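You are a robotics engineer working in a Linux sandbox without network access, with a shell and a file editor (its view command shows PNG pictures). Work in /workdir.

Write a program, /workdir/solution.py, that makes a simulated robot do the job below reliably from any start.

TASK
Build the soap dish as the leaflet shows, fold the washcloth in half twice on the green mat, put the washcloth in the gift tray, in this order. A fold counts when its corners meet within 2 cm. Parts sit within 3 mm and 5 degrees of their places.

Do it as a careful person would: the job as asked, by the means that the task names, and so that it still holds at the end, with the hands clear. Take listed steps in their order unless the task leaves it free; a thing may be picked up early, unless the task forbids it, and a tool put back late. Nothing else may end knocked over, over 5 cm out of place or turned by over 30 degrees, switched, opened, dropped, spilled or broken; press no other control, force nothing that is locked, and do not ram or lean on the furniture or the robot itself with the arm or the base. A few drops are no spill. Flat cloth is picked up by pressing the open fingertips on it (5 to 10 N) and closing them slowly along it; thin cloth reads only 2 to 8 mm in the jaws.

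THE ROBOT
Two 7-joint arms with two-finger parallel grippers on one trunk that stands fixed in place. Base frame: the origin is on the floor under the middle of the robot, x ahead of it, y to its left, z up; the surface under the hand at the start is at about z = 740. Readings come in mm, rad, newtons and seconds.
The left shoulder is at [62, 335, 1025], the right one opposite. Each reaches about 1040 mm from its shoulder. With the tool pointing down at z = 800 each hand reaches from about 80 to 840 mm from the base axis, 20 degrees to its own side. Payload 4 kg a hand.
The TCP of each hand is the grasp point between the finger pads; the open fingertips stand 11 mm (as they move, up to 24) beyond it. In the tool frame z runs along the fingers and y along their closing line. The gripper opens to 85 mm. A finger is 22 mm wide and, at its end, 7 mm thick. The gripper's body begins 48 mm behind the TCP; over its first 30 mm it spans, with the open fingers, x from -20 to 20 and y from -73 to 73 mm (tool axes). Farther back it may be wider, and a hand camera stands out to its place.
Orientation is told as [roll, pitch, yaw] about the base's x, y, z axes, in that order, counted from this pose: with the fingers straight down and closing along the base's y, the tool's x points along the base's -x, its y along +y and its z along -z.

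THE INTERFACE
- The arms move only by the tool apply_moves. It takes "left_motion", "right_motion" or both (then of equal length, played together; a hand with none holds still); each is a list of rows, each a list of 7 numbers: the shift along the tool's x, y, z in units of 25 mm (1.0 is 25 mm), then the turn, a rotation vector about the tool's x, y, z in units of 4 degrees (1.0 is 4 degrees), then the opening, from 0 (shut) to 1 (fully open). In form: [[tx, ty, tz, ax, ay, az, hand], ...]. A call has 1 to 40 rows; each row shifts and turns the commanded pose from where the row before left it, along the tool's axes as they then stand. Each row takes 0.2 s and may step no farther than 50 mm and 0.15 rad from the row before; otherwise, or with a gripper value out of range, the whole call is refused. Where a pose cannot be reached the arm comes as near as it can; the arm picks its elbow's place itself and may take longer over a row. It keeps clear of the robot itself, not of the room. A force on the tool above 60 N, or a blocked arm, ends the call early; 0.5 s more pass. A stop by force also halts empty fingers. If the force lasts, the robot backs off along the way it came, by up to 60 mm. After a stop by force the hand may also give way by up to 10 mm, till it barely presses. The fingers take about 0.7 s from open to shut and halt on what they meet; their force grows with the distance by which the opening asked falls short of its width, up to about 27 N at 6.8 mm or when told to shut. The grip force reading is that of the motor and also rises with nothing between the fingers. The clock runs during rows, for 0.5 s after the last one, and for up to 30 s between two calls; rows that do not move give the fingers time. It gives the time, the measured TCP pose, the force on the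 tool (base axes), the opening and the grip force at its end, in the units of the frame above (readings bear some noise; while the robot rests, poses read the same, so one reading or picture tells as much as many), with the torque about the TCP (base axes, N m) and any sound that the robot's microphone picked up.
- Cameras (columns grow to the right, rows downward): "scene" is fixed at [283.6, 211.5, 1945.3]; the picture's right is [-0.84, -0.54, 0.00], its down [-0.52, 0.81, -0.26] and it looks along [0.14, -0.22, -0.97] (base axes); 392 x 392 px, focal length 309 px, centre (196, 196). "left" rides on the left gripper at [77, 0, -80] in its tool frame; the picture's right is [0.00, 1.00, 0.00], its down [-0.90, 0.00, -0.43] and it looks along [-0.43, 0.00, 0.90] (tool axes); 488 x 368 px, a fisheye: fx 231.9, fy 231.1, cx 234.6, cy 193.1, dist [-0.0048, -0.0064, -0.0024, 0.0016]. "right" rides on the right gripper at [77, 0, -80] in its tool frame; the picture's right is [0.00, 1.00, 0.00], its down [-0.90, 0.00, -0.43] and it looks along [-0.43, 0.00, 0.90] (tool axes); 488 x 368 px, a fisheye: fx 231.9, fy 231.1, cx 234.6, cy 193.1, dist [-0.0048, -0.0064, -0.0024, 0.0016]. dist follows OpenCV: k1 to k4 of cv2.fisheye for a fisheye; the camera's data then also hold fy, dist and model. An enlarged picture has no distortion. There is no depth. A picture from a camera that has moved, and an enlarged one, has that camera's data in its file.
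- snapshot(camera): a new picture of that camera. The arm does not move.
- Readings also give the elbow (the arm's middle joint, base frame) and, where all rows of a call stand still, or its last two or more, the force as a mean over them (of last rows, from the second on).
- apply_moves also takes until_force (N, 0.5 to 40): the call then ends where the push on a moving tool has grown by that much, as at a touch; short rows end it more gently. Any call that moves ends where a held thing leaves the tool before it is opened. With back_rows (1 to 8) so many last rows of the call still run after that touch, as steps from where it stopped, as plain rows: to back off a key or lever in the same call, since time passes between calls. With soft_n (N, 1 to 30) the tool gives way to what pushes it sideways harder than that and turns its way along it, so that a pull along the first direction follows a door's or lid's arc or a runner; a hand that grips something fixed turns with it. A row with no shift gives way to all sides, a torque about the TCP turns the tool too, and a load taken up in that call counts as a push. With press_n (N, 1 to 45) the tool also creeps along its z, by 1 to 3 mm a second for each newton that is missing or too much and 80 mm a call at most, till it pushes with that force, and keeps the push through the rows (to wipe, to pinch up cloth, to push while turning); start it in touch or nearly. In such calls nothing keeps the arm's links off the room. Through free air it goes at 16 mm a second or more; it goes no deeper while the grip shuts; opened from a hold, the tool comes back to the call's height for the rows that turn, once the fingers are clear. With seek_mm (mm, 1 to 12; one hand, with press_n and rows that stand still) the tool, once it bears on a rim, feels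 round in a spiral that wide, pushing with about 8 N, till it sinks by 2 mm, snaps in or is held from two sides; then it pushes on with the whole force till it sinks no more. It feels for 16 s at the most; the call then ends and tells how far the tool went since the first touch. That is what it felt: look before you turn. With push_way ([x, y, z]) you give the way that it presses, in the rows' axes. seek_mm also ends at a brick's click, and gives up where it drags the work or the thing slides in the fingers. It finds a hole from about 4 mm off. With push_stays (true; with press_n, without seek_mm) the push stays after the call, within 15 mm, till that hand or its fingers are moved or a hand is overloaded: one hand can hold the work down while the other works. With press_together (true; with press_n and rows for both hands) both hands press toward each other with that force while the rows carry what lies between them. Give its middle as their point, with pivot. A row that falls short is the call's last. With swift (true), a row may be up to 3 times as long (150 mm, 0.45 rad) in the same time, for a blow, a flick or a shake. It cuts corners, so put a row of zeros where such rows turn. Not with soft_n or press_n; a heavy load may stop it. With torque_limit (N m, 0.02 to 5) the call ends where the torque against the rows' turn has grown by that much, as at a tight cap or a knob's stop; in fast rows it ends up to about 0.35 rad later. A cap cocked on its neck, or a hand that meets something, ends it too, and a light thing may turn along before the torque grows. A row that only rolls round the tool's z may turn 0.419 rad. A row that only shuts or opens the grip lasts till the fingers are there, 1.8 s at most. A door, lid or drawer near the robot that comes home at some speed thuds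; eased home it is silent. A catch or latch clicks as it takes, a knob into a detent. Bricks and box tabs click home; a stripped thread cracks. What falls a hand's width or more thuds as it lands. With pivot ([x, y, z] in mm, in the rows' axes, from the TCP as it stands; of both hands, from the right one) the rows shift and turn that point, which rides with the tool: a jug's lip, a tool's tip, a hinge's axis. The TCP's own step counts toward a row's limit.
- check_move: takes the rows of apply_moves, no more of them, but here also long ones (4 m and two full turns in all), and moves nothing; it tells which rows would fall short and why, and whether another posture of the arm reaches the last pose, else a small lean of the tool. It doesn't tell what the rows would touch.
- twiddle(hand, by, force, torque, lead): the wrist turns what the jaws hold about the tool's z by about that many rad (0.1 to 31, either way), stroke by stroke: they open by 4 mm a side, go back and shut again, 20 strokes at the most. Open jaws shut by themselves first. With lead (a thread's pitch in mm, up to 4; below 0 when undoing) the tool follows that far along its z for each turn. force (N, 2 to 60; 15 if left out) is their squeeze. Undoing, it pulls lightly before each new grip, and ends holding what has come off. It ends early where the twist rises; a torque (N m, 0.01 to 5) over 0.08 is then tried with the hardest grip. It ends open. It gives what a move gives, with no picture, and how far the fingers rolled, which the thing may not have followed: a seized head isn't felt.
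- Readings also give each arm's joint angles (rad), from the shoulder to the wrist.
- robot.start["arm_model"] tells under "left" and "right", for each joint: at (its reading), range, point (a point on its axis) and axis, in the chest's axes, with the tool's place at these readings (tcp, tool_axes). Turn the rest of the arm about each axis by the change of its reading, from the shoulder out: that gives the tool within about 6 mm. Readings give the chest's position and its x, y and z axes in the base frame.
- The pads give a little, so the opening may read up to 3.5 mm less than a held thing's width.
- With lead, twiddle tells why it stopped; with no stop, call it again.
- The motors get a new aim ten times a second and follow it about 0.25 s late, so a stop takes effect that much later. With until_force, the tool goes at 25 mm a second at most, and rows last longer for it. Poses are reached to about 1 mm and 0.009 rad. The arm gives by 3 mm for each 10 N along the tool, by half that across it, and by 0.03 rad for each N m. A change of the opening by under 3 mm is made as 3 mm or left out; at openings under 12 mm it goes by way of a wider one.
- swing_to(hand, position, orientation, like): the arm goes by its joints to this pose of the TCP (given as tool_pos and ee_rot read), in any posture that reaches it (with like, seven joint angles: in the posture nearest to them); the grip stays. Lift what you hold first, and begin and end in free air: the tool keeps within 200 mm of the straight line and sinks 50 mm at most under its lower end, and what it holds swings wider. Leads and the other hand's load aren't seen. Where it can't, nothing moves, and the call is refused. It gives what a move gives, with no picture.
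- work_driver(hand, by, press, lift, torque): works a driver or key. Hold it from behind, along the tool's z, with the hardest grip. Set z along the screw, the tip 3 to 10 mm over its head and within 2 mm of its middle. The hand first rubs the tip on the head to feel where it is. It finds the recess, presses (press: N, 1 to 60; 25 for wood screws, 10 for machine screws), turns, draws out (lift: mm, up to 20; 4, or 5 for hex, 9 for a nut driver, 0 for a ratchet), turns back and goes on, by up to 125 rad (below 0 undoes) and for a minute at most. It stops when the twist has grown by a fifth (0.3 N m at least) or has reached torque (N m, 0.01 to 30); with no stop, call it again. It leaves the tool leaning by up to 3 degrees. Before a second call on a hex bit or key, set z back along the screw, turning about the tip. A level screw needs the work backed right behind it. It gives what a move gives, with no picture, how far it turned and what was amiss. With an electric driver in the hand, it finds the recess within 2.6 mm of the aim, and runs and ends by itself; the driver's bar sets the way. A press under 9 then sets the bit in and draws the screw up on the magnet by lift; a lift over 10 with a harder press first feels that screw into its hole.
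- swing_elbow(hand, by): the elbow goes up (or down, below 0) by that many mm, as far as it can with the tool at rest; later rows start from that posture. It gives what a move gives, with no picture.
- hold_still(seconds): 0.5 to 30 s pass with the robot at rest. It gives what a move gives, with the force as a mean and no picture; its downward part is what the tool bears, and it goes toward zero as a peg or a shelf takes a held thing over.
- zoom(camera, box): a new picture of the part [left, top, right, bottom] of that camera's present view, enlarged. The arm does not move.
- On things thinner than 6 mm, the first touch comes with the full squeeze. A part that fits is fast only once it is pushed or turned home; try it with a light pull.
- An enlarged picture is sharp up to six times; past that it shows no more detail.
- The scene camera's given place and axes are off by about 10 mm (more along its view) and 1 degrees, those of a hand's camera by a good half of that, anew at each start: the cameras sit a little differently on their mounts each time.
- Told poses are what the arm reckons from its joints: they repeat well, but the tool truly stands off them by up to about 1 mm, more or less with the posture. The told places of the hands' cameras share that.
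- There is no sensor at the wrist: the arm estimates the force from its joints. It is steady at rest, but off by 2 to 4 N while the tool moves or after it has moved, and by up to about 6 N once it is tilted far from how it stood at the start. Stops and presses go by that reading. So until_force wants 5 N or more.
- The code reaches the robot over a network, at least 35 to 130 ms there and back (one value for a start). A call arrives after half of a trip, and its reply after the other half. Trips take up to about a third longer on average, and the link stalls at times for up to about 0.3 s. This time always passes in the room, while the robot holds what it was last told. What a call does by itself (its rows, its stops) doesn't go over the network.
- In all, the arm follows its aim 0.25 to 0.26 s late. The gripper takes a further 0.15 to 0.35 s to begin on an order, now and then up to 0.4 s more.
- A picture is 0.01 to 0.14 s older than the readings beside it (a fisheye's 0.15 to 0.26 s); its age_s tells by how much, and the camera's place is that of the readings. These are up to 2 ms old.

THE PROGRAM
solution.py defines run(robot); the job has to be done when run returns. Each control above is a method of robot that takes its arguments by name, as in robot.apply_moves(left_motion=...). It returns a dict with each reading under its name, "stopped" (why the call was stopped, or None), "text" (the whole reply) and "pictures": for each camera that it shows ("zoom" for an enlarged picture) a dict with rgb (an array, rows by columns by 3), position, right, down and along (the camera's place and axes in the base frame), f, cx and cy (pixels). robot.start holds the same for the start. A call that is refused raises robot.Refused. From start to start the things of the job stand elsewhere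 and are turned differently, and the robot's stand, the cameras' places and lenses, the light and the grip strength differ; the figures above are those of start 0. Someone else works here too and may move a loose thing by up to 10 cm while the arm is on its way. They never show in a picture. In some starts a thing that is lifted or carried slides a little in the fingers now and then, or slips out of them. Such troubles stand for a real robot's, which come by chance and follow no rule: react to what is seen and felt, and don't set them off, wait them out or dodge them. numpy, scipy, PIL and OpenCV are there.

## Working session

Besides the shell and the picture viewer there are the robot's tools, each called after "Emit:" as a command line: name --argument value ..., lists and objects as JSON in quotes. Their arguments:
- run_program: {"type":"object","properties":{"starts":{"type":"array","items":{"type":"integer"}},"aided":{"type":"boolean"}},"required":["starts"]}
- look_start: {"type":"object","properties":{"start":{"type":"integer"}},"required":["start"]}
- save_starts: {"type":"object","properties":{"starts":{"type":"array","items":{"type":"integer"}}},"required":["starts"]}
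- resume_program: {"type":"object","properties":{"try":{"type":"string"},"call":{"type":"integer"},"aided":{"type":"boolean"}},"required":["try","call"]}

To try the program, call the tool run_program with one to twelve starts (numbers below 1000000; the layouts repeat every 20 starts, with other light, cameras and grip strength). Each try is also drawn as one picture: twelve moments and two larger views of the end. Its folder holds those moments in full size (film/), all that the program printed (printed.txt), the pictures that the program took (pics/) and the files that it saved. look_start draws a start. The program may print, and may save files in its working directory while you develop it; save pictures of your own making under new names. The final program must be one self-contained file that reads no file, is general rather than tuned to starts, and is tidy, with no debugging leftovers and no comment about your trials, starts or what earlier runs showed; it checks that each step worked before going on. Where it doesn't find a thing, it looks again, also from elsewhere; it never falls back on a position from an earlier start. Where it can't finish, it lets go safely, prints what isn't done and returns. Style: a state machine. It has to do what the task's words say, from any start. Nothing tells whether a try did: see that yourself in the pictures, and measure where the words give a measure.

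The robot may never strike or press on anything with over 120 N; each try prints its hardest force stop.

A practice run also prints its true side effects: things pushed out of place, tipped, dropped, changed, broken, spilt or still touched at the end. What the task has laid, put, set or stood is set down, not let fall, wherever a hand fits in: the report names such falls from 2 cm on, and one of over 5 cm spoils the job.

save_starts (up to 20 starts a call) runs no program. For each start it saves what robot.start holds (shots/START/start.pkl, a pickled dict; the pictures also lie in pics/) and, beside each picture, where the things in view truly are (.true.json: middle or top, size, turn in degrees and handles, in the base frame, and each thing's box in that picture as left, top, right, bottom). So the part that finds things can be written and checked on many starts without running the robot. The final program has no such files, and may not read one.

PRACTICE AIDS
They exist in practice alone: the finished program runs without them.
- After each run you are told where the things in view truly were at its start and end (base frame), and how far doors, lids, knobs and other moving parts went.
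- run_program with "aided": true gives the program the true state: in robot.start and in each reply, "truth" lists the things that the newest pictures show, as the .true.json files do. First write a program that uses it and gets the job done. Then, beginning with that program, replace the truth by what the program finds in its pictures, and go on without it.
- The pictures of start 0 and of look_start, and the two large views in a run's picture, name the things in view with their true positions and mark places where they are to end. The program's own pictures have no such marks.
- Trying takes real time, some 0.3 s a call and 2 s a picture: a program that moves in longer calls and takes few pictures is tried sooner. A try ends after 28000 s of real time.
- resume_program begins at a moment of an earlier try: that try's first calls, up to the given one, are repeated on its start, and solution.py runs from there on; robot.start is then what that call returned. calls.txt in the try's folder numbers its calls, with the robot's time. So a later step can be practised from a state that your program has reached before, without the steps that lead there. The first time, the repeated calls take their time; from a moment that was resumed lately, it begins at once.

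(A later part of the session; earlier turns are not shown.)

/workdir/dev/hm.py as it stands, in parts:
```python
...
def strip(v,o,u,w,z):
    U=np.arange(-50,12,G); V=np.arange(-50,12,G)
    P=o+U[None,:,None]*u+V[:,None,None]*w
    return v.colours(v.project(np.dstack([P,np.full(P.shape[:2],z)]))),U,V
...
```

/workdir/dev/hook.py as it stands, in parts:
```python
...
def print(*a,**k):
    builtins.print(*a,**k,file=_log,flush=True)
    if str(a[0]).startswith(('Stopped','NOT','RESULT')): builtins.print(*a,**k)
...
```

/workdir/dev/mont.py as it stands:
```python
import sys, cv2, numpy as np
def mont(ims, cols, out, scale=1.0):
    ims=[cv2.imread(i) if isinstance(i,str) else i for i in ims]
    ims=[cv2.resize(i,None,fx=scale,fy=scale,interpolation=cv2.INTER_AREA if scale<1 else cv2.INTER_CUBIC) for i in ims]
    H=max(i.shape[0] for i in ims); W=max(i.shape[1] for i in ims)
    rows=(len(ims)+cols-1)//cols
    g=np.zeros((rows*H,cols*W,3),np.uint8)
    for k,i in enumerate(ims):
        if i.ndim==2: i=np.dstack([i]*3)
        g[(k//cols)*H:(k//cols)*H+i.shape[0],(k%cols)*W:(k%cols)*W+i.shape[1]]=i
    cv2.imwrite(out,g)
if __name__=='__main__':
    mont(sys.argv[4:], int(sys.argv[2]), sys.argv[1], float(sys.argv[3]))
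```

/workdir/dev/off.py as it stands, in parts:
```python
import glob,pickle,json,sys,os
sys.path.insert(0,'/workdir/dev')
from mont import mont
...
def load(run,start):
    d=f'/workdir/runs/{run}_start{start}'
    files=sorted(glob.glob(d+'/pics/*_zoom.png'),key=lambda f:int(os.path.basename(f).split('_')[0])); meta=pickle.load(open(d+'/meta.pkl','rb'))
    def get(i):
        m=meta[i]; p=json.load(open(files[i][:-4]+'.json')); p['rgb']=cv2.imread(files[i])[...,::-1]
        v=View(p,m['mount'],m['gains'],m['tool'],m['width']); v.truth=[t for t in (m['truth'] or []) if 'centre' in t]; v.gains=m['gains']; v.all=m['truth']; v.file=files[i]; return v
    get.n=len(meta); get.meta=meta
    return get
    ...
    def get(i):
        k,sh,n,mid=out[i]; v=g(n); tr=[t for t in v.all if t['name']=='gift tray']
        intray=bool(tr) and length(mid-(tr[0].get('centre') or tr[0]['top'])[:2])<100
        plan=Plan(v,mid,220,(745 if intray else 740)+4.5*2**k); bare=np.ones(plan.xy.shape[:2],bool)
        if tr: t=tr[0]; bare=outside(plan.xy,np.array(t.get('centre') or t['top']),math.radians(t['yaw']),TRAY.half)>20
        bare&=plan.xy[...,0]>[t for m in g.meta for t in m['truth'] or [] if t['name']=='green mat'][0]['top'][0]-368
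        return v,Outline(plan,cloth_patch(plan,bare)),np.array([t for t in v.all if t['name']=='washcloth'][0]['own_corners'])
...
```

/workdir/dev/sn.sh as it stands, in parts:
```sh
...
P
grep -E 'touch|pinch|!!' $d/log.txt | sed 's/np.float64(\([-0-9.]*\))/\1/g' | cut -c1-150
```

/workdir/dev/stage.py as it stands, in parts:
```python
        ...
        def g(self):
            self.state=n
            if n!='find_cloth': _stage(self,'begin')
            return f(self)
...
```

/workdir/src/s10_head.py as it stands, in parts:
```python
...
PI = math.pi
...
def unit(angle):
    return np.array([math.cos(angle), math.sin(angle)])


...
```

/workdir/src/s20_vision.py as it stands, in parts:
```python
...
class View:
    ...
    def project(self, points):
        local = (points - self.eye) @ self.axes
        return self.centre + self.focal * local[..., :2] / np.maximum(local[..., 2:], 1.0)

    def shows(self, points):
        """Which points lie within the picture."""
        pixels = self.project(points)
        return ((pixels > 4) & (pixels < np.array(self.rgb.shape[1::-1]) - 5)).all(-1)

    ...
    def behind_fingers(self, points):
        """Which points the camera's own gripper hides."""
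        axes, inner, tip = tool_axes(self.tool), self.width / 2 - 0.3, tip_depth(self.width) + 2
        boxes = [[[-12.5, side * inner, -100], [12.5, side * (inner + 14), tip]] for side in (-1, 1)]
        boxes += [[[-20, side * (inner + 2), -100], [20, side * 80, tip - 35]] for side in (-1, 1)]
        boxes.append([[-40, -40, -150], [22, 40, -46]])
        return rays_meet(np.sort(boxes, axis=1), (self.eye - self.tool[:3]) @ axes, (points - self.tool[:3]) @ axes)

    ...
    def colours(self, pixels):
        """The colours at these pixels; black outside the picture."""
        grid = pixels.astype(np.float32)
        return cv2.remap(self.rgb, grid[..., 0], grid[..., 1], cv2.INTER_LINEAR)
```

View /workdir/v/a.png

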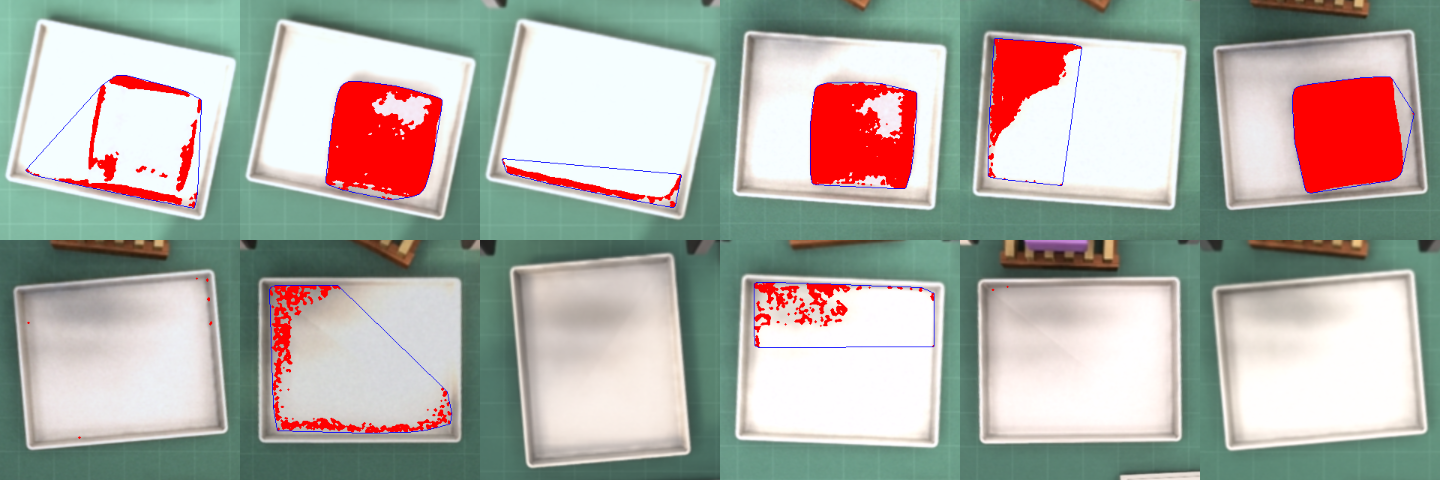

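```bash
cd /workdir; grep -n "!!" runs/068_start184/log.txt | cut -c1-200; for s in 182 185 187 189 193 194 197 199; do grep -h "!!" runs/068_start$s/log.txt | sed 's/row [0-9]*//g; s/short by.*//; s/{.*//' | cut -c1-110; done | sort | uniq -c | sort -rn | head; grep -B7 -A6 "!! .*60\|!! .*force" runs/068_start184/log.txt | cut -c1-170 | head -40
```

```text
226:  !! right hand out of reach, approached as far as the arm can: row 5 (row 5: joint 7 at its end (1 is at the shoulder); short by 22.0 mm and 0.052 rad)
227:  !! strained {'left': array([0. , 0.6, 0.2, 0. , 0. , 0. ]), 'right': array([  83.44, -129.76,  115.22,    0.09,    0.1 ,    0.41])}
409:  !! stopped in row 4 (left hand): the held thing left the tool; the commanded pose is now the measured one
565:  !! stopped in row 4 (right hand): the held thing left the tool; the commanded pose is now the measured one
627:  !! stopped in row 4 (right hand): the held thing left the tool; the commanded pose is now the measured one
     20   !! strained 
      7   !! stopped in  (left hand): the held thing left the tool; the commanded pose is now the measured one
      6   !! right hand out of reach, approached as far as the arm can:  (: joint 3, 7 at its end (1 is at the shoulde
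      6   !! left hand out of reach, approached as far as the arm can:  (: the arm would meet the other arm; 
      5   !! right hand out of reach, approached as far as the arm can:  (: joint 6, 7 at its end (1 is at the shoulde
      4   !! stopped in  (right hand): the held thing left the tool; the commanded pose is now the measured one
```

```bash
cd /workdir; for s in 182 184 189 193 194 197; do echo "== $s"; grep -B9 "^survey" runs/068_start$s/log.txt | tail -n +10 | grep -v "view\|lies" | cut -c1-200 | tail -14; done; for s in 182 189 199; do echo "== $s"; grep -v "view\|frame\|patch\|tray\|seated" runs/068_start$s/log.txt | awk '/^plan_work/{exit} {print}' | grep -B3 -A1 "LOST\|aside\|UNSEAT\|short by.* [3-9]\.[0-9]*\]" | cut -c1-130 | head -40; done
```

```text
== 182
survey 32.6
--
    open [72.5, 72.0]
find_cloth 676.4
    cloth 1 1 [461.  -3.] area 0.509 [131. 280. 130. 267.] 5.3
    TRUE open 0.52 [-4 14 -7] [ -4  11 -13]
fold 683.9
  !! strained {'left': array([ 0.21, 14.04, -2.86,  0.05,  0.01, -0.02]), 'right': array([  8.96, -11.43,  -3.86,   0.04,   0.02,  -0.05])}
  !! strained {'left': array([  0.31, -19.5 ,   3.7 ,  -0.05,  -0.01,   0.02]), 'right': array([-7.73, 14.81,  3.5 , -0.05, -0.01,  0.05])}
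survey 694.8
== 184
survey 33.5
--
    gap 15.7 top 15.7
check_tray 328.1
    in tray 244.0
pack 334.5
    turn 0.01
  !! right hand out of reach, approached as far as the arm can: row 5 (row 5: joint 7 at its end (1 is at the shoulder); short by 22.0 mm and 0.052 rad)
  !! strained {'left': array([0. , 0.6, 0.2, 0. , 0. , 0. ]), 'right': array([  83.44, -129.76,  115.22,    0.09,    0.1 ,    0.41])}
survey 340.8
== 189
survey 31.9
== 193
    TRUE open 0.52 [  8 -11  16] [ -1 -14   6]
fold 940.3
  !! strained {'left': array([-0.5 , 12.3 , -1.86,  0.05,  0.02, -0.03]), 'right': array([  9.18, -11.65,  -2.96,   0.05,   0.02,  -0.06])}
  !! strained {'left': array([  1.8 , -19.05,   3.  ,  -0.05,  -0.01,   0.03]), 'right': array([-7.66, 15.8 ,  3.5 , -0.05, -0.02,  0.05])}
survey 950.9
--
    gap 14.9 top 12.6
check_tray 1269.2
    in tray 188.0
pack 1271.7
    turn 0.03
  !! right hand out of reach, approached as far as the arm can: row 8 (row 8: joint 6, 7 at its end (1 is at the shoulder); short by 8.0 mm and 0.017 rad)
  !! strained {'left': array([-0.1 ,  0.  , -0.2 ,  0.  ,  0.01, -0.  ]), 'right': array([ 2.21, -5.69, 56.92,  0.  ,  0.01,  0.03])}
survey 1278.1
== 194
survey 31.3
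--
    gap 6.5 top 3.9
check_tray 851.4
    in tray 316.0
pack 854.2
    turn 0.24
  !! right hand out of reach, approached as far as the arm can: row 9 (row 9: joint 6, 7 at its end (1 is at the shoulder); short by 10.0 mm and 0.017 rad)
  !! strained {'left': array([ 0.5,  0. , -0.6, -0. , -0. ,  0. ]), 'right': array([ 3.91, -7.43, 58.12, -0.  ,  0.  ,  0.02])}
survey 861.2
== 197
survey 32.8
--
    gap 19.3 top 9.3
check_tray 1302.4
    in tray 195.0
pack 1305.1
    turn 0.05
  !! right hand out of reach, approached as far as the arm can: row 6 (row 6: joint 6, 7 at its end (1 is at the shoulder); short by 34.0 mm and 0.105 rad)
  !! strained {'left': array([-0.2, -0.3,  0.4,  0. ,  0. , -0. ]), 'right': array([ 65.65, -76.52,  97.52,   0.07,   0.07,   0.32])}
survey 1311.9
== 182
    take -0.7 12.0
set_slat 163.6
  !! stopped in row 18 (right hand): the held thing left the tool; the commanded pose is now the measured one
    LOST 0.0
put_aside 167.6
inspect_dish 167.6
    UNSEATED 13 [np.float64(2.0606060606060606), np.float64(4.0)]
grab_lump 169.4
    lump [ 412.95 -327.72  760.      0.      0.      0.08] 23 (1.6, 67.0, 85.0, 7.0, 0.0, 0.0, 0.0) 758.0
    take 0.1 66.7
put_aside 180.9
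    aside [ 552.95 -427.43  774.46   -0.      0.      3.11]
inspect_dish 192.2
--
pick_part 225.7
    close 0.96 [ 548.36 -426.41  749.07    0.      0.03    1.56] 6.0 (1.6, 67.0, 77.0, 6.0, 0.0, 0.0, -0.5)
    take 0.5 66.7
put_aside 235.4
    aside [ 635.42 -357.94  769.05   -0.      0.85    1.53]
inspect_dish 247.3
== 189
    held [ 0.8  1.  -0. ] 0.82
    correction [ -1.8   -0.66 -26.8    0.     0.     0.  ]
    short by [-0.3 -0.1  2.9]
put_aside 155.1
    aside [ 559.62 -223.06  781.83    0.     -0.      3.15]
inspect_dish 164.1
== 199
    held [ 0.5 -0.6 -0. ] 0.88
    correction [ -0.22   0.77 -25.64   0.    -0.    -0.  ]
    short by [ 0.1 -0.5  2.9]
put_aside 176.4
    aside [ 648.64 -274.57  780.29   -0.      0.      4.69]
inspect_dish 187.1
```

```bash
cd /workdir; grep -rhi "60 N\|force limit\|too much force" runs/*/log.txt runs/*/printed.txt 2>/dev/null | cut -c1-200 | sort | uniq -c | sort -rn | head -5; python3 - <<'E'
import re
L=open('/workdir/runs/068_start184/log.txt').read().replace('np.float64','').split('\n')
for i,l in enumerate(L):
    if re.match(r'\s+(touch|pinch|short by|take|hanging|laid)',l):
        nums=[float(x) for x in re.findall(r'-?\d+\.?\d*',l)]
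        if l.split()[0] in('touch','pinch') and max(map(abs,nums))>11: print(i,l[:120], '<-',[x for x in L[:i] if x and not x.startswith(' ')][-1])
print('\n'.join(x[:110] for x in L[226:236]))
E
awk '$2>335 && $2<372' runs/068_start184/calls.txt | tr '\n' ';'
```

```text
  !! strained {'left': array([0. , 0.6, 0.2, 0. , 0. , 0. ]), 'right': array([  83.44, -129.76,  115.22,    0.
survey 340.8
      [view 62]
      [view 63]
      [view 64]
    edge 420.3434604410253
inspect_dish 364.6
      [view 65]
    frame [-0.4 -0.2 -0. ] grade 1.00
inspect_soap 367.8
214 337.0 s apply_moves;215 339.4 s apply_moves;216 340.8 s apply_moves;217 341.6 s apply_moves;218 342.5 s apply_moves;219 343.3 s apply_moves;220 360.1 s swing_to;221 362.5 s apply_moves;222 362.6 s zoom;223 364.6 s apply_moves;224 364.6 s zoom;225 365.8 s zoom;226 367.8 s apply_moves;227 367.8 s zoom;228 368.0 s zoom;229 370.8 s apply_moves;
```

```bash
cd /workdir; python3 - <<'E'
import re
L=open('/workdir/runs/068_start184/log.txt').read().replace('np.float64','').split('\n')
S=[i for i,l in enumerate(L) if l and not l.startswith(' ')]
for a,b in zip(S,S[1:]):
    if L[a].startswith(('open_out','shake_out','fold','pack')):
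        body=' '.join(x.strip() for x in L[a+1:b] if 'view' not in x and 'agrees' not in x)
        dt=float(L[b].split()[1])-float(L[a].split()[1]) if len(L[b].split())==2 else 0
        if dt>0: print(L[a],'%.0fs'%dt,re.sub(r'(touch|pinch) \[\(\(.*?\)\]','',body)[:150])
E
```

```text
open_out 210.5 9s edge 0.24 0 -0.71 [ -17. -177.]
open_out 222.1 30s edge 0.31 0 -0.05 [ -6. -19.]   lifted [4.0, 4.0] hanging [4.0, 4.0] laid [4.0, 4.0]
fold 259.6 24s lies [ -2. -10.] -0.1   lifted [4.4, 3.6] pinched [4.4, 3.6] down [4.4, 3.6] open [72.4, 72.0]
fold 290.8 26s lies [ -3. -16.] 0.03   lifted [8.0, 8.0] pinched [8.0, 8.0] down [8.0, 6.8] open [72.4, 72.0]
pack 334.5 6s turn 0.01 !! right hand out of reach, approached as far as the arm can: row 5 (row 5: joint 7 at its end (1 is at the shoulder); short by 22.0 mm and 
pack 382.1 30s turn 0.02   lifted [9.6] pinched [9.6] hang [9.2] tray now [array([ 0., -0.])] down [9.2] open [84.0]
shake_out 416.5 32s   lifted [4.4]
open_out 454.8 35s edge 0.10 3 0.1 [-28.  11.]   lifted [7.2, 4.0] hanging [7.2, 3.6] laid [7.2, 3.2]
open_out 497.8 37s edge 0.65 3 0.04 [20.  2.]   lifted [4.8, 6.0] hanging [4.4, 6.0] laid [4.4, 6.0]
open_out 542.7 10s edge 0.29 0 1.21 [140.  78.]
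open_out 555.7 10s edge 0.72 0 -1.32 [  96. -107.]
open_out 569.1 10s edge 0.49 0 -1.05 [ 41. -70.]
open_out 581.7 28s edge 0.68 3 -0.22 [-48.  -5.]   lifted [4.0, 4.0] hanging [3.6, 4.0] laid [3.2, 4.0]
fold 617.8 23s lies [-7. -7.] 0.04   lifted [4.0, 4.0] pinched [4.0, 4.0] down [4.0, 4.0] open [72.4, 72.4]
fold 648.9 26s lies [-10.   1.] 0.1   lifted [8.0, 7.6] pinched [8.0, 7.6] down [8.0, 7.6] open [71.6, 72.4]
shake_out 686.1 32s   lifted [3.2]
shake_out 720.7 33s   lifted [3.2]
shake_out 755.9 17s   !! stopped in row 4 (left hand): the held thing left the tool; the commanded pose is now the measured one lifted [0.0]
shake_out 775.3 22s   lifted [0.0]
shake_out 799.4 16s   lifted [0.0]
shake_out 817.6 29s   lifted [4.0]
shake_out 848.0 19s   lifted [0.0]
shake_out 869.0 27s   lifted [4.8]
open_out 899.0 30s edge 0.20 3 -0.25 [-37.  18.]   lifted [3.6, 6.8] hanging [3.6, 6.4] laid [3.6, 6.4]
open_out 937.0 34s edge 0.76 0 -0.1 [ 52. -15.]   lifted [4.8, 4.0] hanging [4.8, 4.0] laid [4.8, 4.0]
fold 978.3 24s lies [-6.  2.] -0.02   lifted [4.4, 4.0] pinched [4.4, 4.0] down [4.4, 4.0] open [72.0, 72.4]
fold 1009.8 26s lies [-10.   3.] 0.1   lifted [8.8, 7.6] pinched [8.8, 7.6] down [8.8, 7.6] open [72.0, 72.4]
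pack 1052.5 32s turn 0.06   lifted [10.0] pinched [10.0] hang [10.0] tray now [array([0., 1.])] down [10.0] open [84.0]
shake_out 1092.2 16s   !! stopped in row 4 (right hand): the held thing left the tool; the commanded pose is now the measured one lifted [0.0]
shake_out 1110.7 32s   lifted [6.4]
shake_out 1148.9 22s   lifted [0.0]
open_out 1173.8 34s edge 0.12 0 0.14 [ 4. 32.]   lifted [4.4, 6.0] hanging [4.0, 6.0] laid [4.0, 6.0]
open_out 1215.8 7s edge 0.46 3 -1.03 [-127.   69.]
open_out 1225.6 10s edge 0.35 3 -1.02 [-127.   69.]
open_out 1238.2 25s edge 0.47 3 -0.12 [-8.  8.]   !! stopped in row 4 (right hand): the held thing left the tool; the commanded pose is now the measured one lifted [4.0, 
open_out 1271.2 33s edge 0.60 3 -0.15 [14.  5.]   lifted [4.4, 4.8] hanging [4.0, 4.4] laid [4.0, 4.4]
fold 1312.1 24s lies [-12.   5.] -0.02   lifted [4.4, 2.4] pinched [4.4, 2.4] down [4.4, 2.4] open [72.4, 72.8]
fold 1343.9 27s lies [-13.   6.] 0.04   lifted [8.4, 6.8] pinched [8.4, 6.8] down [7.6, 6.8] open [72.4, 72.0]
pack 1388.8 33s turn 0.04   lifted [10.0] pinched [10.0] hang [10.0] tray now [array([1., 1.])] down [10.0] open [84.0]
```

```bash
cd /workdir; python3 - <<'E'
import sys,warnings; warnings.simplefilter('ignore'); sys.path.insert(0,'/workdir/dev')
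from off import *
best={}
for d in sorted(glob.glob('/workdir/runs/06[278]_start*')):
    run,st=os.path.basename(d).split('_start'); lay=int(st)%20
    meta=pickle.load(open(d+'/meta.pkl','rb'))
    T=[t for m in meta for t in m['truth'] or [] if t['name']=='leaflet']
    if not T: continue
    c=np.array(T[0]['centre'],float); yaw=math.radians(T[0]['yaw']); g=load(run,st)
    for n,m in enumerate(meta[:75]):
        if not any(t['name']=='leaflet' for t in m['truth'] or []): continue
        v=g(n); u,w=np.meshgrid(np.linspace(-150,150,200),np.linspace(135,-135,180))
        side=np.r_[unit(yaw),0]; side*=-np.sign(side[1]); back=np.r_[unit(yaw+PI/2),0]; back*=np.sign(back[0]); up=np.array([0,0,0.94])+0.34*back
        P=c+u[...,None]*side+w[...,None]*up
        score=v.shows(P.reshape(-1,3)).mean()*(1-v.behind_fingers(P[::9,::9].reshape(-1,3)).mean())
        if score>best.get(lay,(0,))[0]: best[lay]=(score,v.colours(v.project(P))[...,::-1].clip(0,255).astype(np.uint8))
ims=[]
for lay in range(20):
    im=best[lay][1].copy() if lay in best else np.zeros((180,200,3),np.uint8); cv2.putText(im,str(lay),(2,14),0,0.5,(0,0,255)); ims.append(im)
cv2.imwrite('/workdir/v/a.png',np.vstack([np.hstack(ims[i:i+7]+[ims[0]*0]*(7-len(ims[i:i+7]))) for i in (0,7,14)]))
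E
```

```text
(no output)
```

View /workdir/v/a.png

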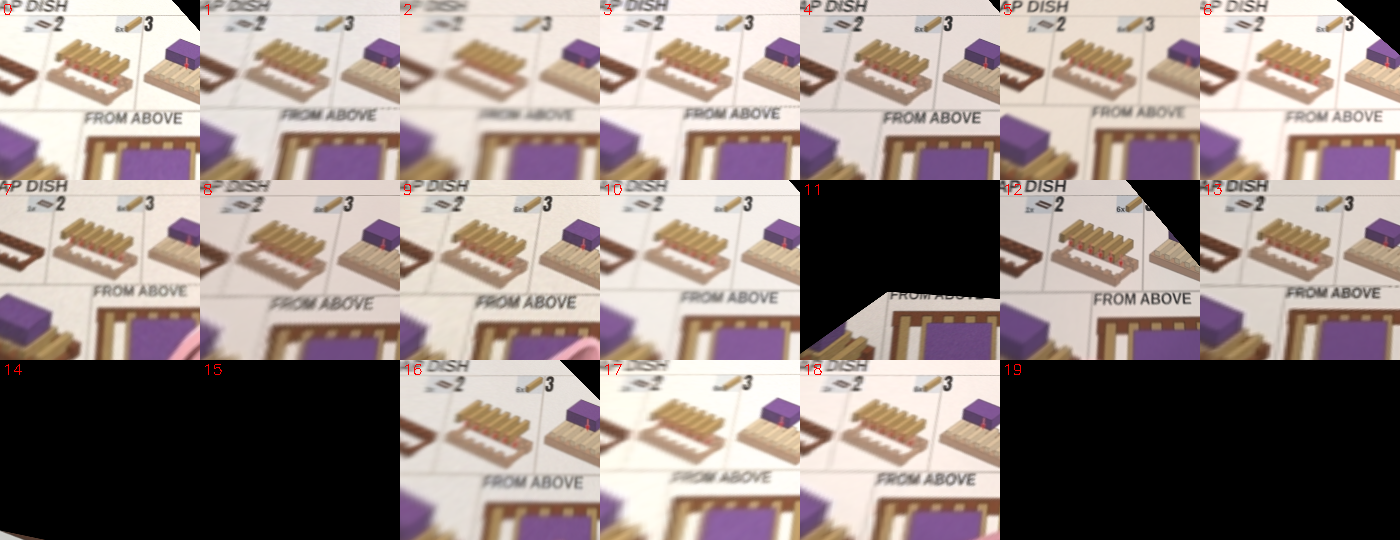

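```bash
cd /workdir; ls; ls src dev; wc -l src/*; cat dev/build.sh
```

```text
__pycache__
dev
pics
runs
shots
solution.py
src
src_bak_0910
src_bak_1250
src_bak_1405
src_bak_1450
src_bak_1610
src_bak_1750
src_bak_1935
start0
v
dev:
base.py
blank.png
build.sh
c1.py
c2.py
c3.py
c4.py
c5.py
c6.py
c7.py
c8.py
cl.sh
cm.sh
col.py
colstat.py
cz.py
e1.py
e10.py
e11.py
e12.py
e2.py
e3.py
e4.py
e5.py
e6.py
e7.py
e8.py
e9.py
edge.py
edge2.py
f2.py
faint.py
ff.sh
fitframe.py
fitframe2.py
fitframe3.py
fl.sh
fs.py
grid1.py
hem.py
hem2.py
hem3.py
hem4.py
hem5.py
hm.py
hook.py
hv.py
lg.sh
lump.py
m.sh
mont.py
off.py
p1.py
p2.py
pk.py
pk.sh
r.py
r2.py
seat.py
sn.sh
st.py
stage.py
t1.py
t2.py
t3.py
t4.py
t5.py
tilt.py
tl.py
tr.py
tt.py
tv.py
v.py

src:
s10_head.py
s15_world.py
s20_vision.py
s25_plan.py
s27_shapes.py
s30_arms.py
s40_dish.py
s50_outline.py
s60_cloth.py
s90_job.py
   72 src/s10_head.py
   26 src/s15_world.py
  129 src/s20_vision.py
   89 src/s25_plan.py
  195 src/s27_shapes.py
  157 src/s30_arms.py
  402 src/s40_dish.py
  129 src/s50_outline.py
  425 src/s60_cloth.py
   84 src/s90_job.py
 1708 total
#!/bin/bash
# build.sh [extra files...] : dev build; build.sh final : stripped
cd /workdir
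if [ "$1" == final ]; then cat src/s*.py | grep -v '#DEV' | cat -s > /tmp/f.py; python3 dev/tidy.py /tmp/f.py > solution.py; else cat src/s*.py "$@" > solution.py; fi
python3 -m py_compile solution.py
```

```bash
cd /workdir; cat src/s10_head* src/s15_world* src/s20_vision*
```

```text
"""Builds the soap dish, folds the washcloth in half twice and lays it in the gift tray.

Lengths are mm and angles rad, in the robot's base frame.
A pose is [x, y, z, roll, pitch, yaw].
"""
import copy
import itertools
import math
from collections import namedtuple

import cv2
import numpy as np
from scipy import ndimage
from scipy.optimize import least_squares
from scipy.spatial.transform import Rotation

PI = math.pi


# ---------------------------------------------------------------- geometry

def pose(x, y, z, yaw=0.0, pitch=0.0, roll=0.0):
    return np.array([x, y, z, roll, pitch, yaw], float)


def raised(place, height):
    return place + pose(0, 0, height)


def axes_of(place):
    """The axes of a thing at this pose, as columns."""
    return Rotation.from_euler('xyz', place[3:]).as_matrix()


def tool_axes(place):
    """The axes of a tool at this pose, as columns."""
    return axes_of(place) * [-1, 1, -1]


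def unit(angle):
    return np.array([math.cos(angle), math.sin(angle)])


def heading(vector):
    return math.atan2(vector[1], vector[0])


def wrap(angle, period=2 * PI):
    return (angle + period / 2) % period - period / 2


def turned(vector, angle):
    c, s = unit(angle)
    return np.asarray(vector) @ np.array([[c, s], [-s, c]])


def length(vector):
    return np.linalg.norm(vector, axis=-1)


def placed(points, place):
    """Points given in a thing's own axes, in the base frame."""
    return points @ axes_of(place).T + place[:3]


def follow(place, start, end):
    """Where a pose goes that is fixed to a thing which moves from start to end."""
    turn = axes_of(end) @ axes_of(start).T
    roll, pitch, yaw = Rotation.from_matrix(turn @ axes_of(place)).as_euler('xyz')
    rough = place[5] + end[5] - start[5]
    return pose(*(end[:3] + turn @ (place[:3] - start[:3])), rough + wrap(yaw - rough), pitch, roll)


# ---------------------------------------------------------------- the robot and the table

HANDS = ('left', 'right')
SIDE = {'left': 1, 'right': -1}
SHOULDER = {hand: np.array([62.0, 335.0 * SIDE[hand], 1025.0]) for hand in HANDS}
ARM_FOLDED = 250.0              # shoulder to wrist, at the least
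ARM_REACH = 712.0               # ... and at the most
HAND_LENGTH = 310.0             # wrist to TCP
FULL_WIDTH = 85.0
CAMERA = np.array([77.0, 0.0, -80.0])
CAMERA_AXES = np.array([[0.0, 1.0, 0.0], [-0.902, 0.0, -0.431], [-0.431, 0.0, 0.902]]).T

MAT = 740.0
MAT_TINT = (-0.36, -0.13)
MAT_GRID = np.array([48.67, 50.53])


def tip_depth(width):
    """How far the fingertips stand beyond the TCP at this opening."""
    return 24.0 - 13.0 * (width / FULL_WIDTH) ** 2.5


class Trouble(Exception):
    """The job can't go on."""


# ---------------------------------------------------------------- pictures

def tints(rgb):
    """Redness and blueness against green; neither changes in shade."""
    logs = np.log(np.asarray(rgb, np.float32) + 3)
    return logs[..., 0] - logs[..., 1], logs[..., 2] - logs[..., 1]


def is_green(rgb):
    red, blue = tints(rgb)
    return (red < -0.15) & (blue < 0.1)


def is_brown(rgb):
    """The frame's colour, also where it is so bright that its red is clipped."""
    red, blue = tints(rgb)
    return (red > np.where((rgb[..., 0] > 225) & (rgb[..., 1] > 175), 0.2, 0.26)) & (blue < -0.15)


def is_tan(rgb):
    red, blue = tints(rgb)
    return (red > -0.02) & (red < 0.28) & (red - blue > 0.26) & (blue < -0.15) & (rgb[..., 1] > 30)


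def is_violet(rgb):
    red, blue = tints(rgb)
    return (red > 0.08) & (blue > 0.2)


def is_pink(rgb):
    red, blue = tints(rgb)
    return (red > 0.12) & (blue > -0.13) & (blue < 0.7 * red) & (rgb[..., 0] > 40)


def is_glaring(rgb):
    """The cloth's colour where it is so bright that its red is clipped."""
    red, blue = tints(rgb)
    return (rgb[..., 1] > 175) & (red > -0.08) & (blue > -0.08)


def is_white(rgb):
    red, blue = tints(rgb)
    return (red > -0.12) & (red < 0.13) & (abs(blue + 0.04) < 0.14) & (rgb[..., 1] > 60)


def is_pale(rgb):
    """A slat's colour, also where it glares."""
    red, blue = tints(rgb)
    return is_tan(rgb) & ~is_brown(rgb) | (rgb[..., 1] > 190) & (red > -0.12) & (red < 0.2) & (blue < 0.1)


def is_part(rgb):
    return is_pale(rgb) | is_violet(rgb)


def is_goods(rgb):
    return is_tan(rgb) | is_violet(rgb) | is_pink(rgb)


def is_nothing(rgb):
    return np.zeros(rgb.shape[:-1], bool)


def rays_meet(boxes, eye, points):
    """Which rays from the eye through the points meet any of the boxes."""
    rays = (points - eye)[:, None, :]
    rays = np.where(abs(rays) < 1e-9, 1e-9, rays)
    first, second = (boxes[:, 0] - eye) / rays, (boxes[:, 1] - eye) / rays
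    enter, leave = np.minimum(first, second).max(2), np.maximum(first, second).min(2)
    return ((enter < leave) & (leave > 0)).any(1)


class View:
    """An enlarged picture with its camera and the gripper before it.

    mount is the camera's true shift and turn from its told place; gains undo its colour cast.
    """

    def __init__(self, picture, mount, gains, tool, width):
        self.tool, self.width = tool, width
        self.rgb = cv2.GaussianBlur(picture['rgb'].astype(np.float32), (0, 0), 0.6) * gains
        self.focal = picture['f']
        self.centre = np.array([picture['cx'], picture['cy']]) - 0.5
        self.told_eye = np.array(picture['position'], float)
        self.told_axes = np.column_stack([picture['right'], picture['down'], picture['along']])
        self.remount(mount)

    def remount(self, mount):
        self.eye = self.told_eye + self.told_axes @ mount[:3]
        self.axes = self.told_axes @ Rotation.from_rotvec(mount[3:]).as_matrix()

    def project(self, points):
        local = (points - self.eye) @ self.axes
        return self.centre + self.focal * local[..., :2] / np.maximum(local[..., 2:], 1.0)

    def shows(self, points):
        """Which points lie within the picture."""
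        pixels = self.project(points)
        return ((pixels > 4) & (pixels < np.array(self.rgb.shape[1::-1]) - 5)).all(-1)

    def on_level(self, pixels, z):
        """Where the rays through these pixels meet the level z."""
        rays = np.column_stack([(pixels - self.centre) / self.focal, np.ones(len(pixels))]) @ self.axes.T
        return self.eye + rays * (z - self.eye[2]) / rays[:, 2:]

    def behind_fingers(self, points):
        """Which points the camera's own gripper hides."""
        axes, inner, tip = tool_axes(self.tool), self.width / 2 - 0.3, tip_depth(self.width) + 2
        boxes = [[[-12.5, side * inner, -100], [12.5, side * (inner + 14), tip]] for side in (-1, 1)]
        boxes += [[[-20, side * (inner + 2), -100], [20, side * 80, tip - 35]] for side in (-1, 1)]
        boxes.append([[-40, -40, -150], [22, 40, -46]])
        return rays_meet(np.sort(boxes, axis=1), (self.eye - self.tool[:3]) @ axes, (points - self.tool[:3]) @ axes)

    def without(self, parts):
        """This view with the parts blanked out."""
        hidden = np.zeros(self.rgb.shape[:2], np.uint8)
        for shape, place in parts:
            corners = placed(shape.points + 1.5 * np.sign(shape.points), place)
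            cv2.fillConvexPoly(hidden, cv2.convexHull(self.project(corners).round().astype(np.int32)), 1)
        view = copy.copy(self)
        view.rgb = np.where(hidden[..., None], np.float32('nan'), self.rgb)
        return view

    def colours(self, pixels):
        """The colours at these pixels; black outside the picture."""
        grid = pixels.astype(np.float32)
        return cv2.remap(self.rgb, grid[..., 0], grid[..., 1], cv2.INTER_LINEAR)
```

```bash
cd /workdir; cat src/s25_plan* src/s30_arms* src/s90_job*
```

```text
# ---------------------------------------------------------------- plans: pictures seen from straight above

class Plan:
    """A view redrawn as a square map of the level z; rows run along x and columns along y."""

    def __init__(self, view, centre, half, z, grain=1.0):
        self.grain = grain
        self.origin = np.asarray(centre[:2], float) - half
        steps = np.arange(round(2 * half / grain)) * grain
        self.xy = self.origin + np.stack(np.meshgrid(steps, steps, indexing='ij'), -1)
        self.pixels = view.project(np.dstack([self.xy, np.full(self.xy.shape[:2], z)]))
        self.rgb = view.colours(self.pixels)
        self.seen = np.pad(self.rgb[1:-1, 1:-1].any(2), 1)

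    def disc(self, radius):
        size = 2 * round(radius / self.grain) + 1
        return cv2.getStructuringElement(cv2.MORPH_ELLIPSE, (size, size))

    def grown(self, mask, by):
        change = cv2.dilate if by > 0 else cv2.erode
        return change(mask.astype(np.uint8), self.disc(abs(by))) > 0

    def patches(self, mask):
        """The connected patches of a mask, the largest first."""
        labels, count = ndimage.label(mask)
        return sorted((labels == label + 1 for label in range(count)), key=np.sum, reverse=True)


def tight_box(points):
    """The middle, the direction of the long sides, the length and the width of the least box round points."""
    middle, size, degrees = cv2.minAreaRect(points.astype(np.float32))
    return np.array(middle), math.radians(degrees) + PI / 2 * (size[0] < size[1]), max(size), min(size)


def near_edge(view):
    """Where the mat begins along x."""
    plan = Plan(view, view.eye, 320, MAT, 2.0)
    return plan.xy[plan.grown(is_green(plan.rgb), -4).sum(1) > 20, 0, 0].min() - 4


def grid_marks(view):
    """Pixels that lie on the mat's printed lines, and for each the axis that its line crosses."""
    plan = Plan(view, view.eye, 0.75 * (view.eye[2] - MAT), MAT, 0.5)
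    bare = plan.grown(plan.grown(is_green(cv2.blur(plan.rgb, (5, 5))), 1), -7)
    shade = np.log(plan.rgb.sum(2) + 10)
    pixels, axes = [], []
    for axis in range(2):
        ridge = -ndimage.gaussian_filter1d(ndimage.uniform_filter1d(shade, 50, 1 - axis), 2.0, axis, order=2)
        ridge *= ndimage.minimum_filter1d(bare, 50, 1 - axis)
        if not ridge.any():
            continue
        peaks = (ridge == ndimage.maximum_filter1d(ridge, 61, axis)) & (ridge > 2.5 * ridge[ridge != 0].std())
        peaks &= np.indices(peaks.shape)[1 - axis] % 30 == 0
        pixels.extend(plan.pixels[peaks])
        axes.extend([axis] * peaks.sum())
    return np.reshape(pixels, (-1, 2)), np.array(axes, int)


def fit_mount(views):
    """Finds how a camera sits on its hand from views of the mat's grid. Gives None if they don't tell."""
    marks = [grid_marks(view) for view in views]
    if min(np.bincount(axes, minlength=2).min() for _, axes in marks) < 8:
        return None

    def offsets(mount, origin):
        found = []
        for view, (pixels, axes) in zip(views, marks):
            view.remount(mount)
            across = view.on_level(pixels, MAT)[np.arange(len(axes)), axes]
            found.append(wrap(across - origin[axes], MAT_GRID[axes]))
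        return np.concatenate(found)

    axes = np.concatenate([axes for _, axes in marks])
    phases = np.exp(2j * PI * offsets(np.zeros(6), np.zeros(2)) / MAT_GRID[axes])
    origin = [np.angle(phases[axes == axis].sum()) / (2 * PI) * MAT_GRID[axis] for axis in range(2)]
    guess = np.r_[np.zeros(6), origin]
    for tolerance in (6.0, 2.0, 0.6):
        guess = least_squares(lambda x: np.r_[offsets(x[:6], x[6:]), x[:3] / 30, x[3:6] * 20], guess,
                              loss='cauchy', f_scale=tolerance, x_scale=[1, 1, 1, 0.005, 0.005, 0.005, 1, 1]).x
    print('mount', guess[:3].round(2), np.degrees(guess[3:6]).round(2), len(axes), np.median(abs(offsets(guess[:6], guess[6:]))).round(2))  #DEV
    return guess[:6] if np.median(abs(offsets(guess[:6], guess[6:]))) < 1.0 else None


def fit_gains(views):
    """The factors on red, green and blue that give the mat its plain colour."""
    red, blue = np.median(tints(np.concatenate([view.rgb[is_green(view.rgb)] for view in views])), axis=1)
    return np.exp([MAT_TINT[0] - red, 0, MAT_TINT[1] - blue]).astype(np.float32)


# ---------------------------------------------------------------- arms

READY = {'left': pose(430, 230, 1000, PI), 'right': pose(430, -330, 1000, PI)}
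PARKED = {'left': pose(330, 400, 1000, PI), 'right': pose(330, -400, 1000, PI)}


def bearing(hand, point):
    return heading(np.asarray(point[:2]) - SHOULDER[hand][:2])


def wrist_yaw(hand, point, yaw, period=PI):
    """Of the yaws that differ from this one by whole periods, the one in the middle of the wrist's range."""
    middle = bearing(hand, point) + PI
    return middle + wrap(yaw - middle, period)


def shortfall(hand, place):
    """How far the wrist would have to be beyond its reach, outward or inward, at this pose."""
    span = length(place[:3] - HAND_LENGTH * tool_axes(place)[:, 2] - SHOULDER[hand])
    return max(span - ARM_REACH, ARM_FOLDED - span, 0.0)


def lookout(point, height, yaw, pitch=0.2):
    """The pose that puts the hand's camera this high over a point of the mat."""
    place = pose(point[0], point[1], MAT + height, yaw, pitch)
    place[:3] -= tool_axes(place) @ CAMERA
    return place


def within_reach(hand, place):
    """This pose, pitched no more than the arm needs to reach it, or as helps most."""
    options = [place + pose(0, 0, 0, pitch=pitch) for pitch in sorted(np.arange(-11, 12) * 0.05, key=abs)]
    return min(options, key=lambda option: shortfall(hand, option))


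class Arms:
    """Both arms with their grippers and cameras."""

    def __init__(self, robot):
        self.robot = robot
        self.reading = robot.hold_still(seconds=0.5)
        self.asked = {hand: min(self.width(hand), FULL_WIDTH) for hand in HANDS}
        self.mount = {hand: np.zeros(6) for hand in HANDS}
        self.gains = {hand: np.ones(3, np.float32) for hand in HANDS}
        self.strained = set()
        self.lens = {hand: robot.snapshot(camera=hand)['pictures'][hand] for hand in HANDS}

    def width(self, hand):
        return self.reading[hand + '_width']

    def place(self, hand):
        """The measured pose, with a yaw that counts the wrist's whole turns."""
        point = self.reading[hand + '_tool_pos']
        roll, pitch, yaw = self.reading[hand + '_ee_rot']
        rough = PI + bearing(hand, point) - SIDE[hand] * self.reading[hand + '_joint angles'][6]
        return pose(*point, rough + wrap(yaw - rough), pitch, roll)

    def play(self, paths, **options):
        """Plays (pose, width) paths of equal length. Gives the reason if that was stopped."""
        for first in range(0, len(next(iter(paths.values()))), 40):
            motions = {}
            for hand, path in paths.items():
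                before, rows = self.place(hand), []
                for place, width in path[first:first + 40]:
                    axes = tool_axes(before)
                    shift = (place[:3] - before[:3]) @ axes / 25
                    turn = Rotation.from_matrix(axes.T @ tool_axes(place)).as_rotvec(degrees=True) / 4
                    rows.append([*shift.tolist(), *turn.tolist(), float(width) / FULL_WIDTH])
                    before, self.asked[hand] = place, width
                motions[hand + '_motion'] = rows
            self.reading = self.robot.apply_moves(**motions, **options)
            for line in self.reading['text'].split('\n'):  #DEV
                if any(w in line for w in ('reach', 'heard', 'sound', 'left the', 'blocked', 'above')): print('  !!', line[:170])  #DEV
            if self.reading['stopped']:
                return self.reading['stopped']
            misses = {hand: self.place(hand) - path[:first + 40][-1][0] for hand, path in paths.items()}
            if not options:
                self.strained |= {hand for hand, miss in misses.items() if length(miss[:3]) > 10 or length(miss[3:]) > 0.06}
                if any(length(m[:3]) > 10 or length(m[3:]) > 0.06 for m in misses.values()): print('  !! strained', misses)  #DEV
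            if any(length(miss[:3]) > 15 for miss in misses.values()):
                return 'fell short'
        return None

    def move(self, routes, width=None, step=40.0, rest=0, **options):
        """Takes each hand along straight lines through its poses, in step with the other hand."""
        paths = {hand: [] for hand in routes}
        starts = {hand: self.place(hand) for hand in routes}
        for goals in zip(*routes.values()):
            legs = {hand: goal - starts[hand] for hand, goal in zip(routes, goals)}
            count = math.ceil(max(max(length(leg[:3]) / step, length(leg[3:]) / 0.12, 1) for leg in legs.values()))
            for hand, leg in legs.items():
                opening = self.asked[hand] if width is None else width
                paths[hand] += [(starts[hand] + leg * (row + 1) / count, opening) for row in range(count)]
                starts[hand] = starts[hand] + leg
        return self.play({hand: path + path[-1:] * rest for hand, path in paths.items()}, **options)

    def go(self, hand, *goals, **options):
        return self.move({hand: goals}, **options)

    def travel(self, hand, goal, **options):
        """Goes to a pose, rising first if it lies higher and coming down last if it lies lower."""
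        start = self.place(hand)
        climb = goal[2] - start[2]
        via = raised(start, min(climb, 40)) if climb > 0 else raised(goal, min(-climb, 40))
        return self.go(hand, via, goal, **options)

    def station(self, hand, goal):
        """Parks the other hand and takes this one to a pose for looking, from a plain posture if need be."""
        other = HANDS[hand == 'left']
        for _ in range(2):
            self.relax()
            if length(self.place(other) - PARKED[other]) > 5:
                self.travel(other, PARKED[other], width=FULL_WIDTH)
            self.travel(hand, goal, width=FULL_WIDTH, rest=2)
            if not self.strained:
                break

    def grip(self, hand, *widths, **options):
        return self.play({hand: [(self.place(hand), width) for width in widths]}, **options)

    def swing(self, hand, goal):
        """Goes to a pose by the joints, ending with the elbow up and the wrist in the middle of its range."""
        for farther in (0, 100, 200):
            place = goal + pose(farther, 0, 0)
            try:
                self.reading = self.robot.swing_to(hand=hand, position=place[:3].tolist(),
                                                   orientation=place[3:].tolist(), like=[0, 0.4, 0, 1.5, 0, 1.2, 0])
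                return
            except self.robot.Refused:
                self.go(hand, np.r_[place[:3], 0, 0, self.place(hand)[5]] + pose(100, 0, 0))

    def relax(self):
        """If an arm has fallen short of a pose, takes the hands up and apart and gives that arm its plain posture again."""
        strained = sorted(self.strained)
        for hand in HANDS if strained else ():
            place = self.place(hand)
            lift, away = max(READY[hand][2] - 60 - place[2], 0), PARKED[hand][1] - place[1]
            if self.go(hand, raised(place, lift)) or hand not in strained:
                place = self.place(hand) + pose(0, np.clip(away, -200, 200), 0)
                self.go(hand, place, raised(place, max(READY[hand][2] - 60 - place[2], 0)))
        for hand in strained:
            self.swing(hand, PARKED[hand])
        self.strained = set()

    def look(self, hand, point, radius):
        """An enlarged view of what lies within the radius of a point."""
        place, lens = self.place(hand), self.lens[hand]
        local = ((np.asarray(point[:3]) - place[:3]) @ tool_axes(place) - CAMERA) @ CAMERA_AXES
        off_axis = math.atan2(length(local[:2]), local[2])
        centre = [lens['cx'], lens['cy']] + lens['f'] * off_axis * unit(heading(local))
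        half = min(lens['f'] * math.atan2(radius, length(local)), 170.0)
        centre = np.clip(centre, half + 8, np.array(lens['rgb'].shape[1::-1]) - half - 8)
        reply = self.robot.zoom(camera=hand, box=np.r_[centre - half, centre + half].tolist())
        self.truth = reply.get('truth')  #DEV
        return View(reply['pictures']['zoom'], self.mount[hand], self.gains[hand], place, self.width(hand))


# ---------------------------------------------------------------- the job

STEPS = {'dish': 'build the soap dish', 'folds': 'fold the washcloth twice', 'tray': 'put the washcloth in the tray'}
MOST_VISITS = 70


class Job(DishStates, ClothStates):
    """The state machine: what is known so far, and the states that begin and end the job."""

    def __init__(self, robot):
        self.arms = Arms(robot)
        self.done, self.visits = set(), {}
        self.frame = self.tray = self.edge = None
        self.empty = list(POCKETS)                      # the pockets that have no slat yet
        self.parts, self.stock = [], []                 # the loose parts last seen, and those in the tray
        self.lump, self.ghosts = None, []               # a lump to take, and spots where there was none after all
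        self.held = self.held_by = self.holding = None  # a part and the tool when it was taken, and the jaws' width
        self.misses, self.failed_grips = 0, []
        self.soap_aim = pose(0, 0, 0)                   # makes up for where the soap came to lie before
        self.work = self.spot = self.cloth = None       # where to fold, where to look, and the outline last seen
        self.folds, self.open_end = 0, np.zeros(2)      # the folds made, and the way to the corner where the layers end
        self.openings, self.tried_tips = 0, []          # the tries at laying it out, and the spots pinched in vain
        self.last_area = None                           # what it covered before it was last laid out

    def get_ready(self):
        for hand in HANDS:
            self.arms.swing(hand, READY[hand])
        return self.calibrate

    def calibrate(self):
        """Learns each hand camera's mount and colour cast from three views of the mat."""
        arms, views = self.arms, {hand: [] for hand in HANDS}
        ahead = 520 + 50 * ((self.visits['calibrate'] - 1) % 3)
        spots = {'left': (ahead, 190), 'right': (ahead, -240)}
        for twist, height in ((-1.4, 240), (0, 330), (1.4, 240)):
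            arms.move({hand: [lookout(spots[hand], height, PI + twist * SIDE[hand])] for hand in HANDS},
                      width=FULL_WIDTH, rest=2)
            for hand in HANDS:
                views[hand].append(arms.look(hand, [*spots[hand], MAT], 0.9 * height))
        mounts = {hand: fit_mount(views[hand]) for hand in HANDS}
        if any(mount is None for mount in mounts.values()):
            return self.calibrate
        arms.mount, arms.gains = mounts, {hand: fit_gains(views[hand]) for hand in HANDS}
        arms.move({'left': [PARKED['left']], 'right': [READY['right']]})
        return self.survey

    def survey(self):
        self.tray = self.locate(TRAY, None)
        self.frame = self.locate(FRAME, self.tray - pose(150, 0, 0))
        self.edge = near_edge(self.arms.look('right', self.frame, 250))
        print('    edge', self.edge)  #DEV
        return self.inspect_dish

    def leave(self):
        """Sets down whatever the hands still hold and takes them clear of the work."""
        arms = self.arms
        if self.holding:
            self.put_aside()
        for hand in HANDS:
            if arms.asked[hand] == 0:
                arms.go(hand, raised(arms.place(hand), MAT + 40 - arms.place(hand)[2]), step=5, until_force=6)
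                self.release([hand])
        arms.station('right', PARKED['right'])

    def run(self, state):
        try:
            while state:
                name = state.__name__
                print(name, self.arms.reading['t'])  #DEV
                self.visits[name] = self.visits.get(name, 0) + 1
                if self.visits[name] > MOST_VISITS:
                    raise Trouble('too many tries at ' + name.replace('_', ' '))
                state = state()
        except (Trouble, self.arms.robot.Refused) as trouble:
            print('Stopped:', trouble)


def run(robot):
    job = Job(robot)
    job.run(job.get_ready)
    job.run(job.leave)
    for step, words in STEPS.items():
        print('Done:' if step in job.done else 'NOT done:', words)
```

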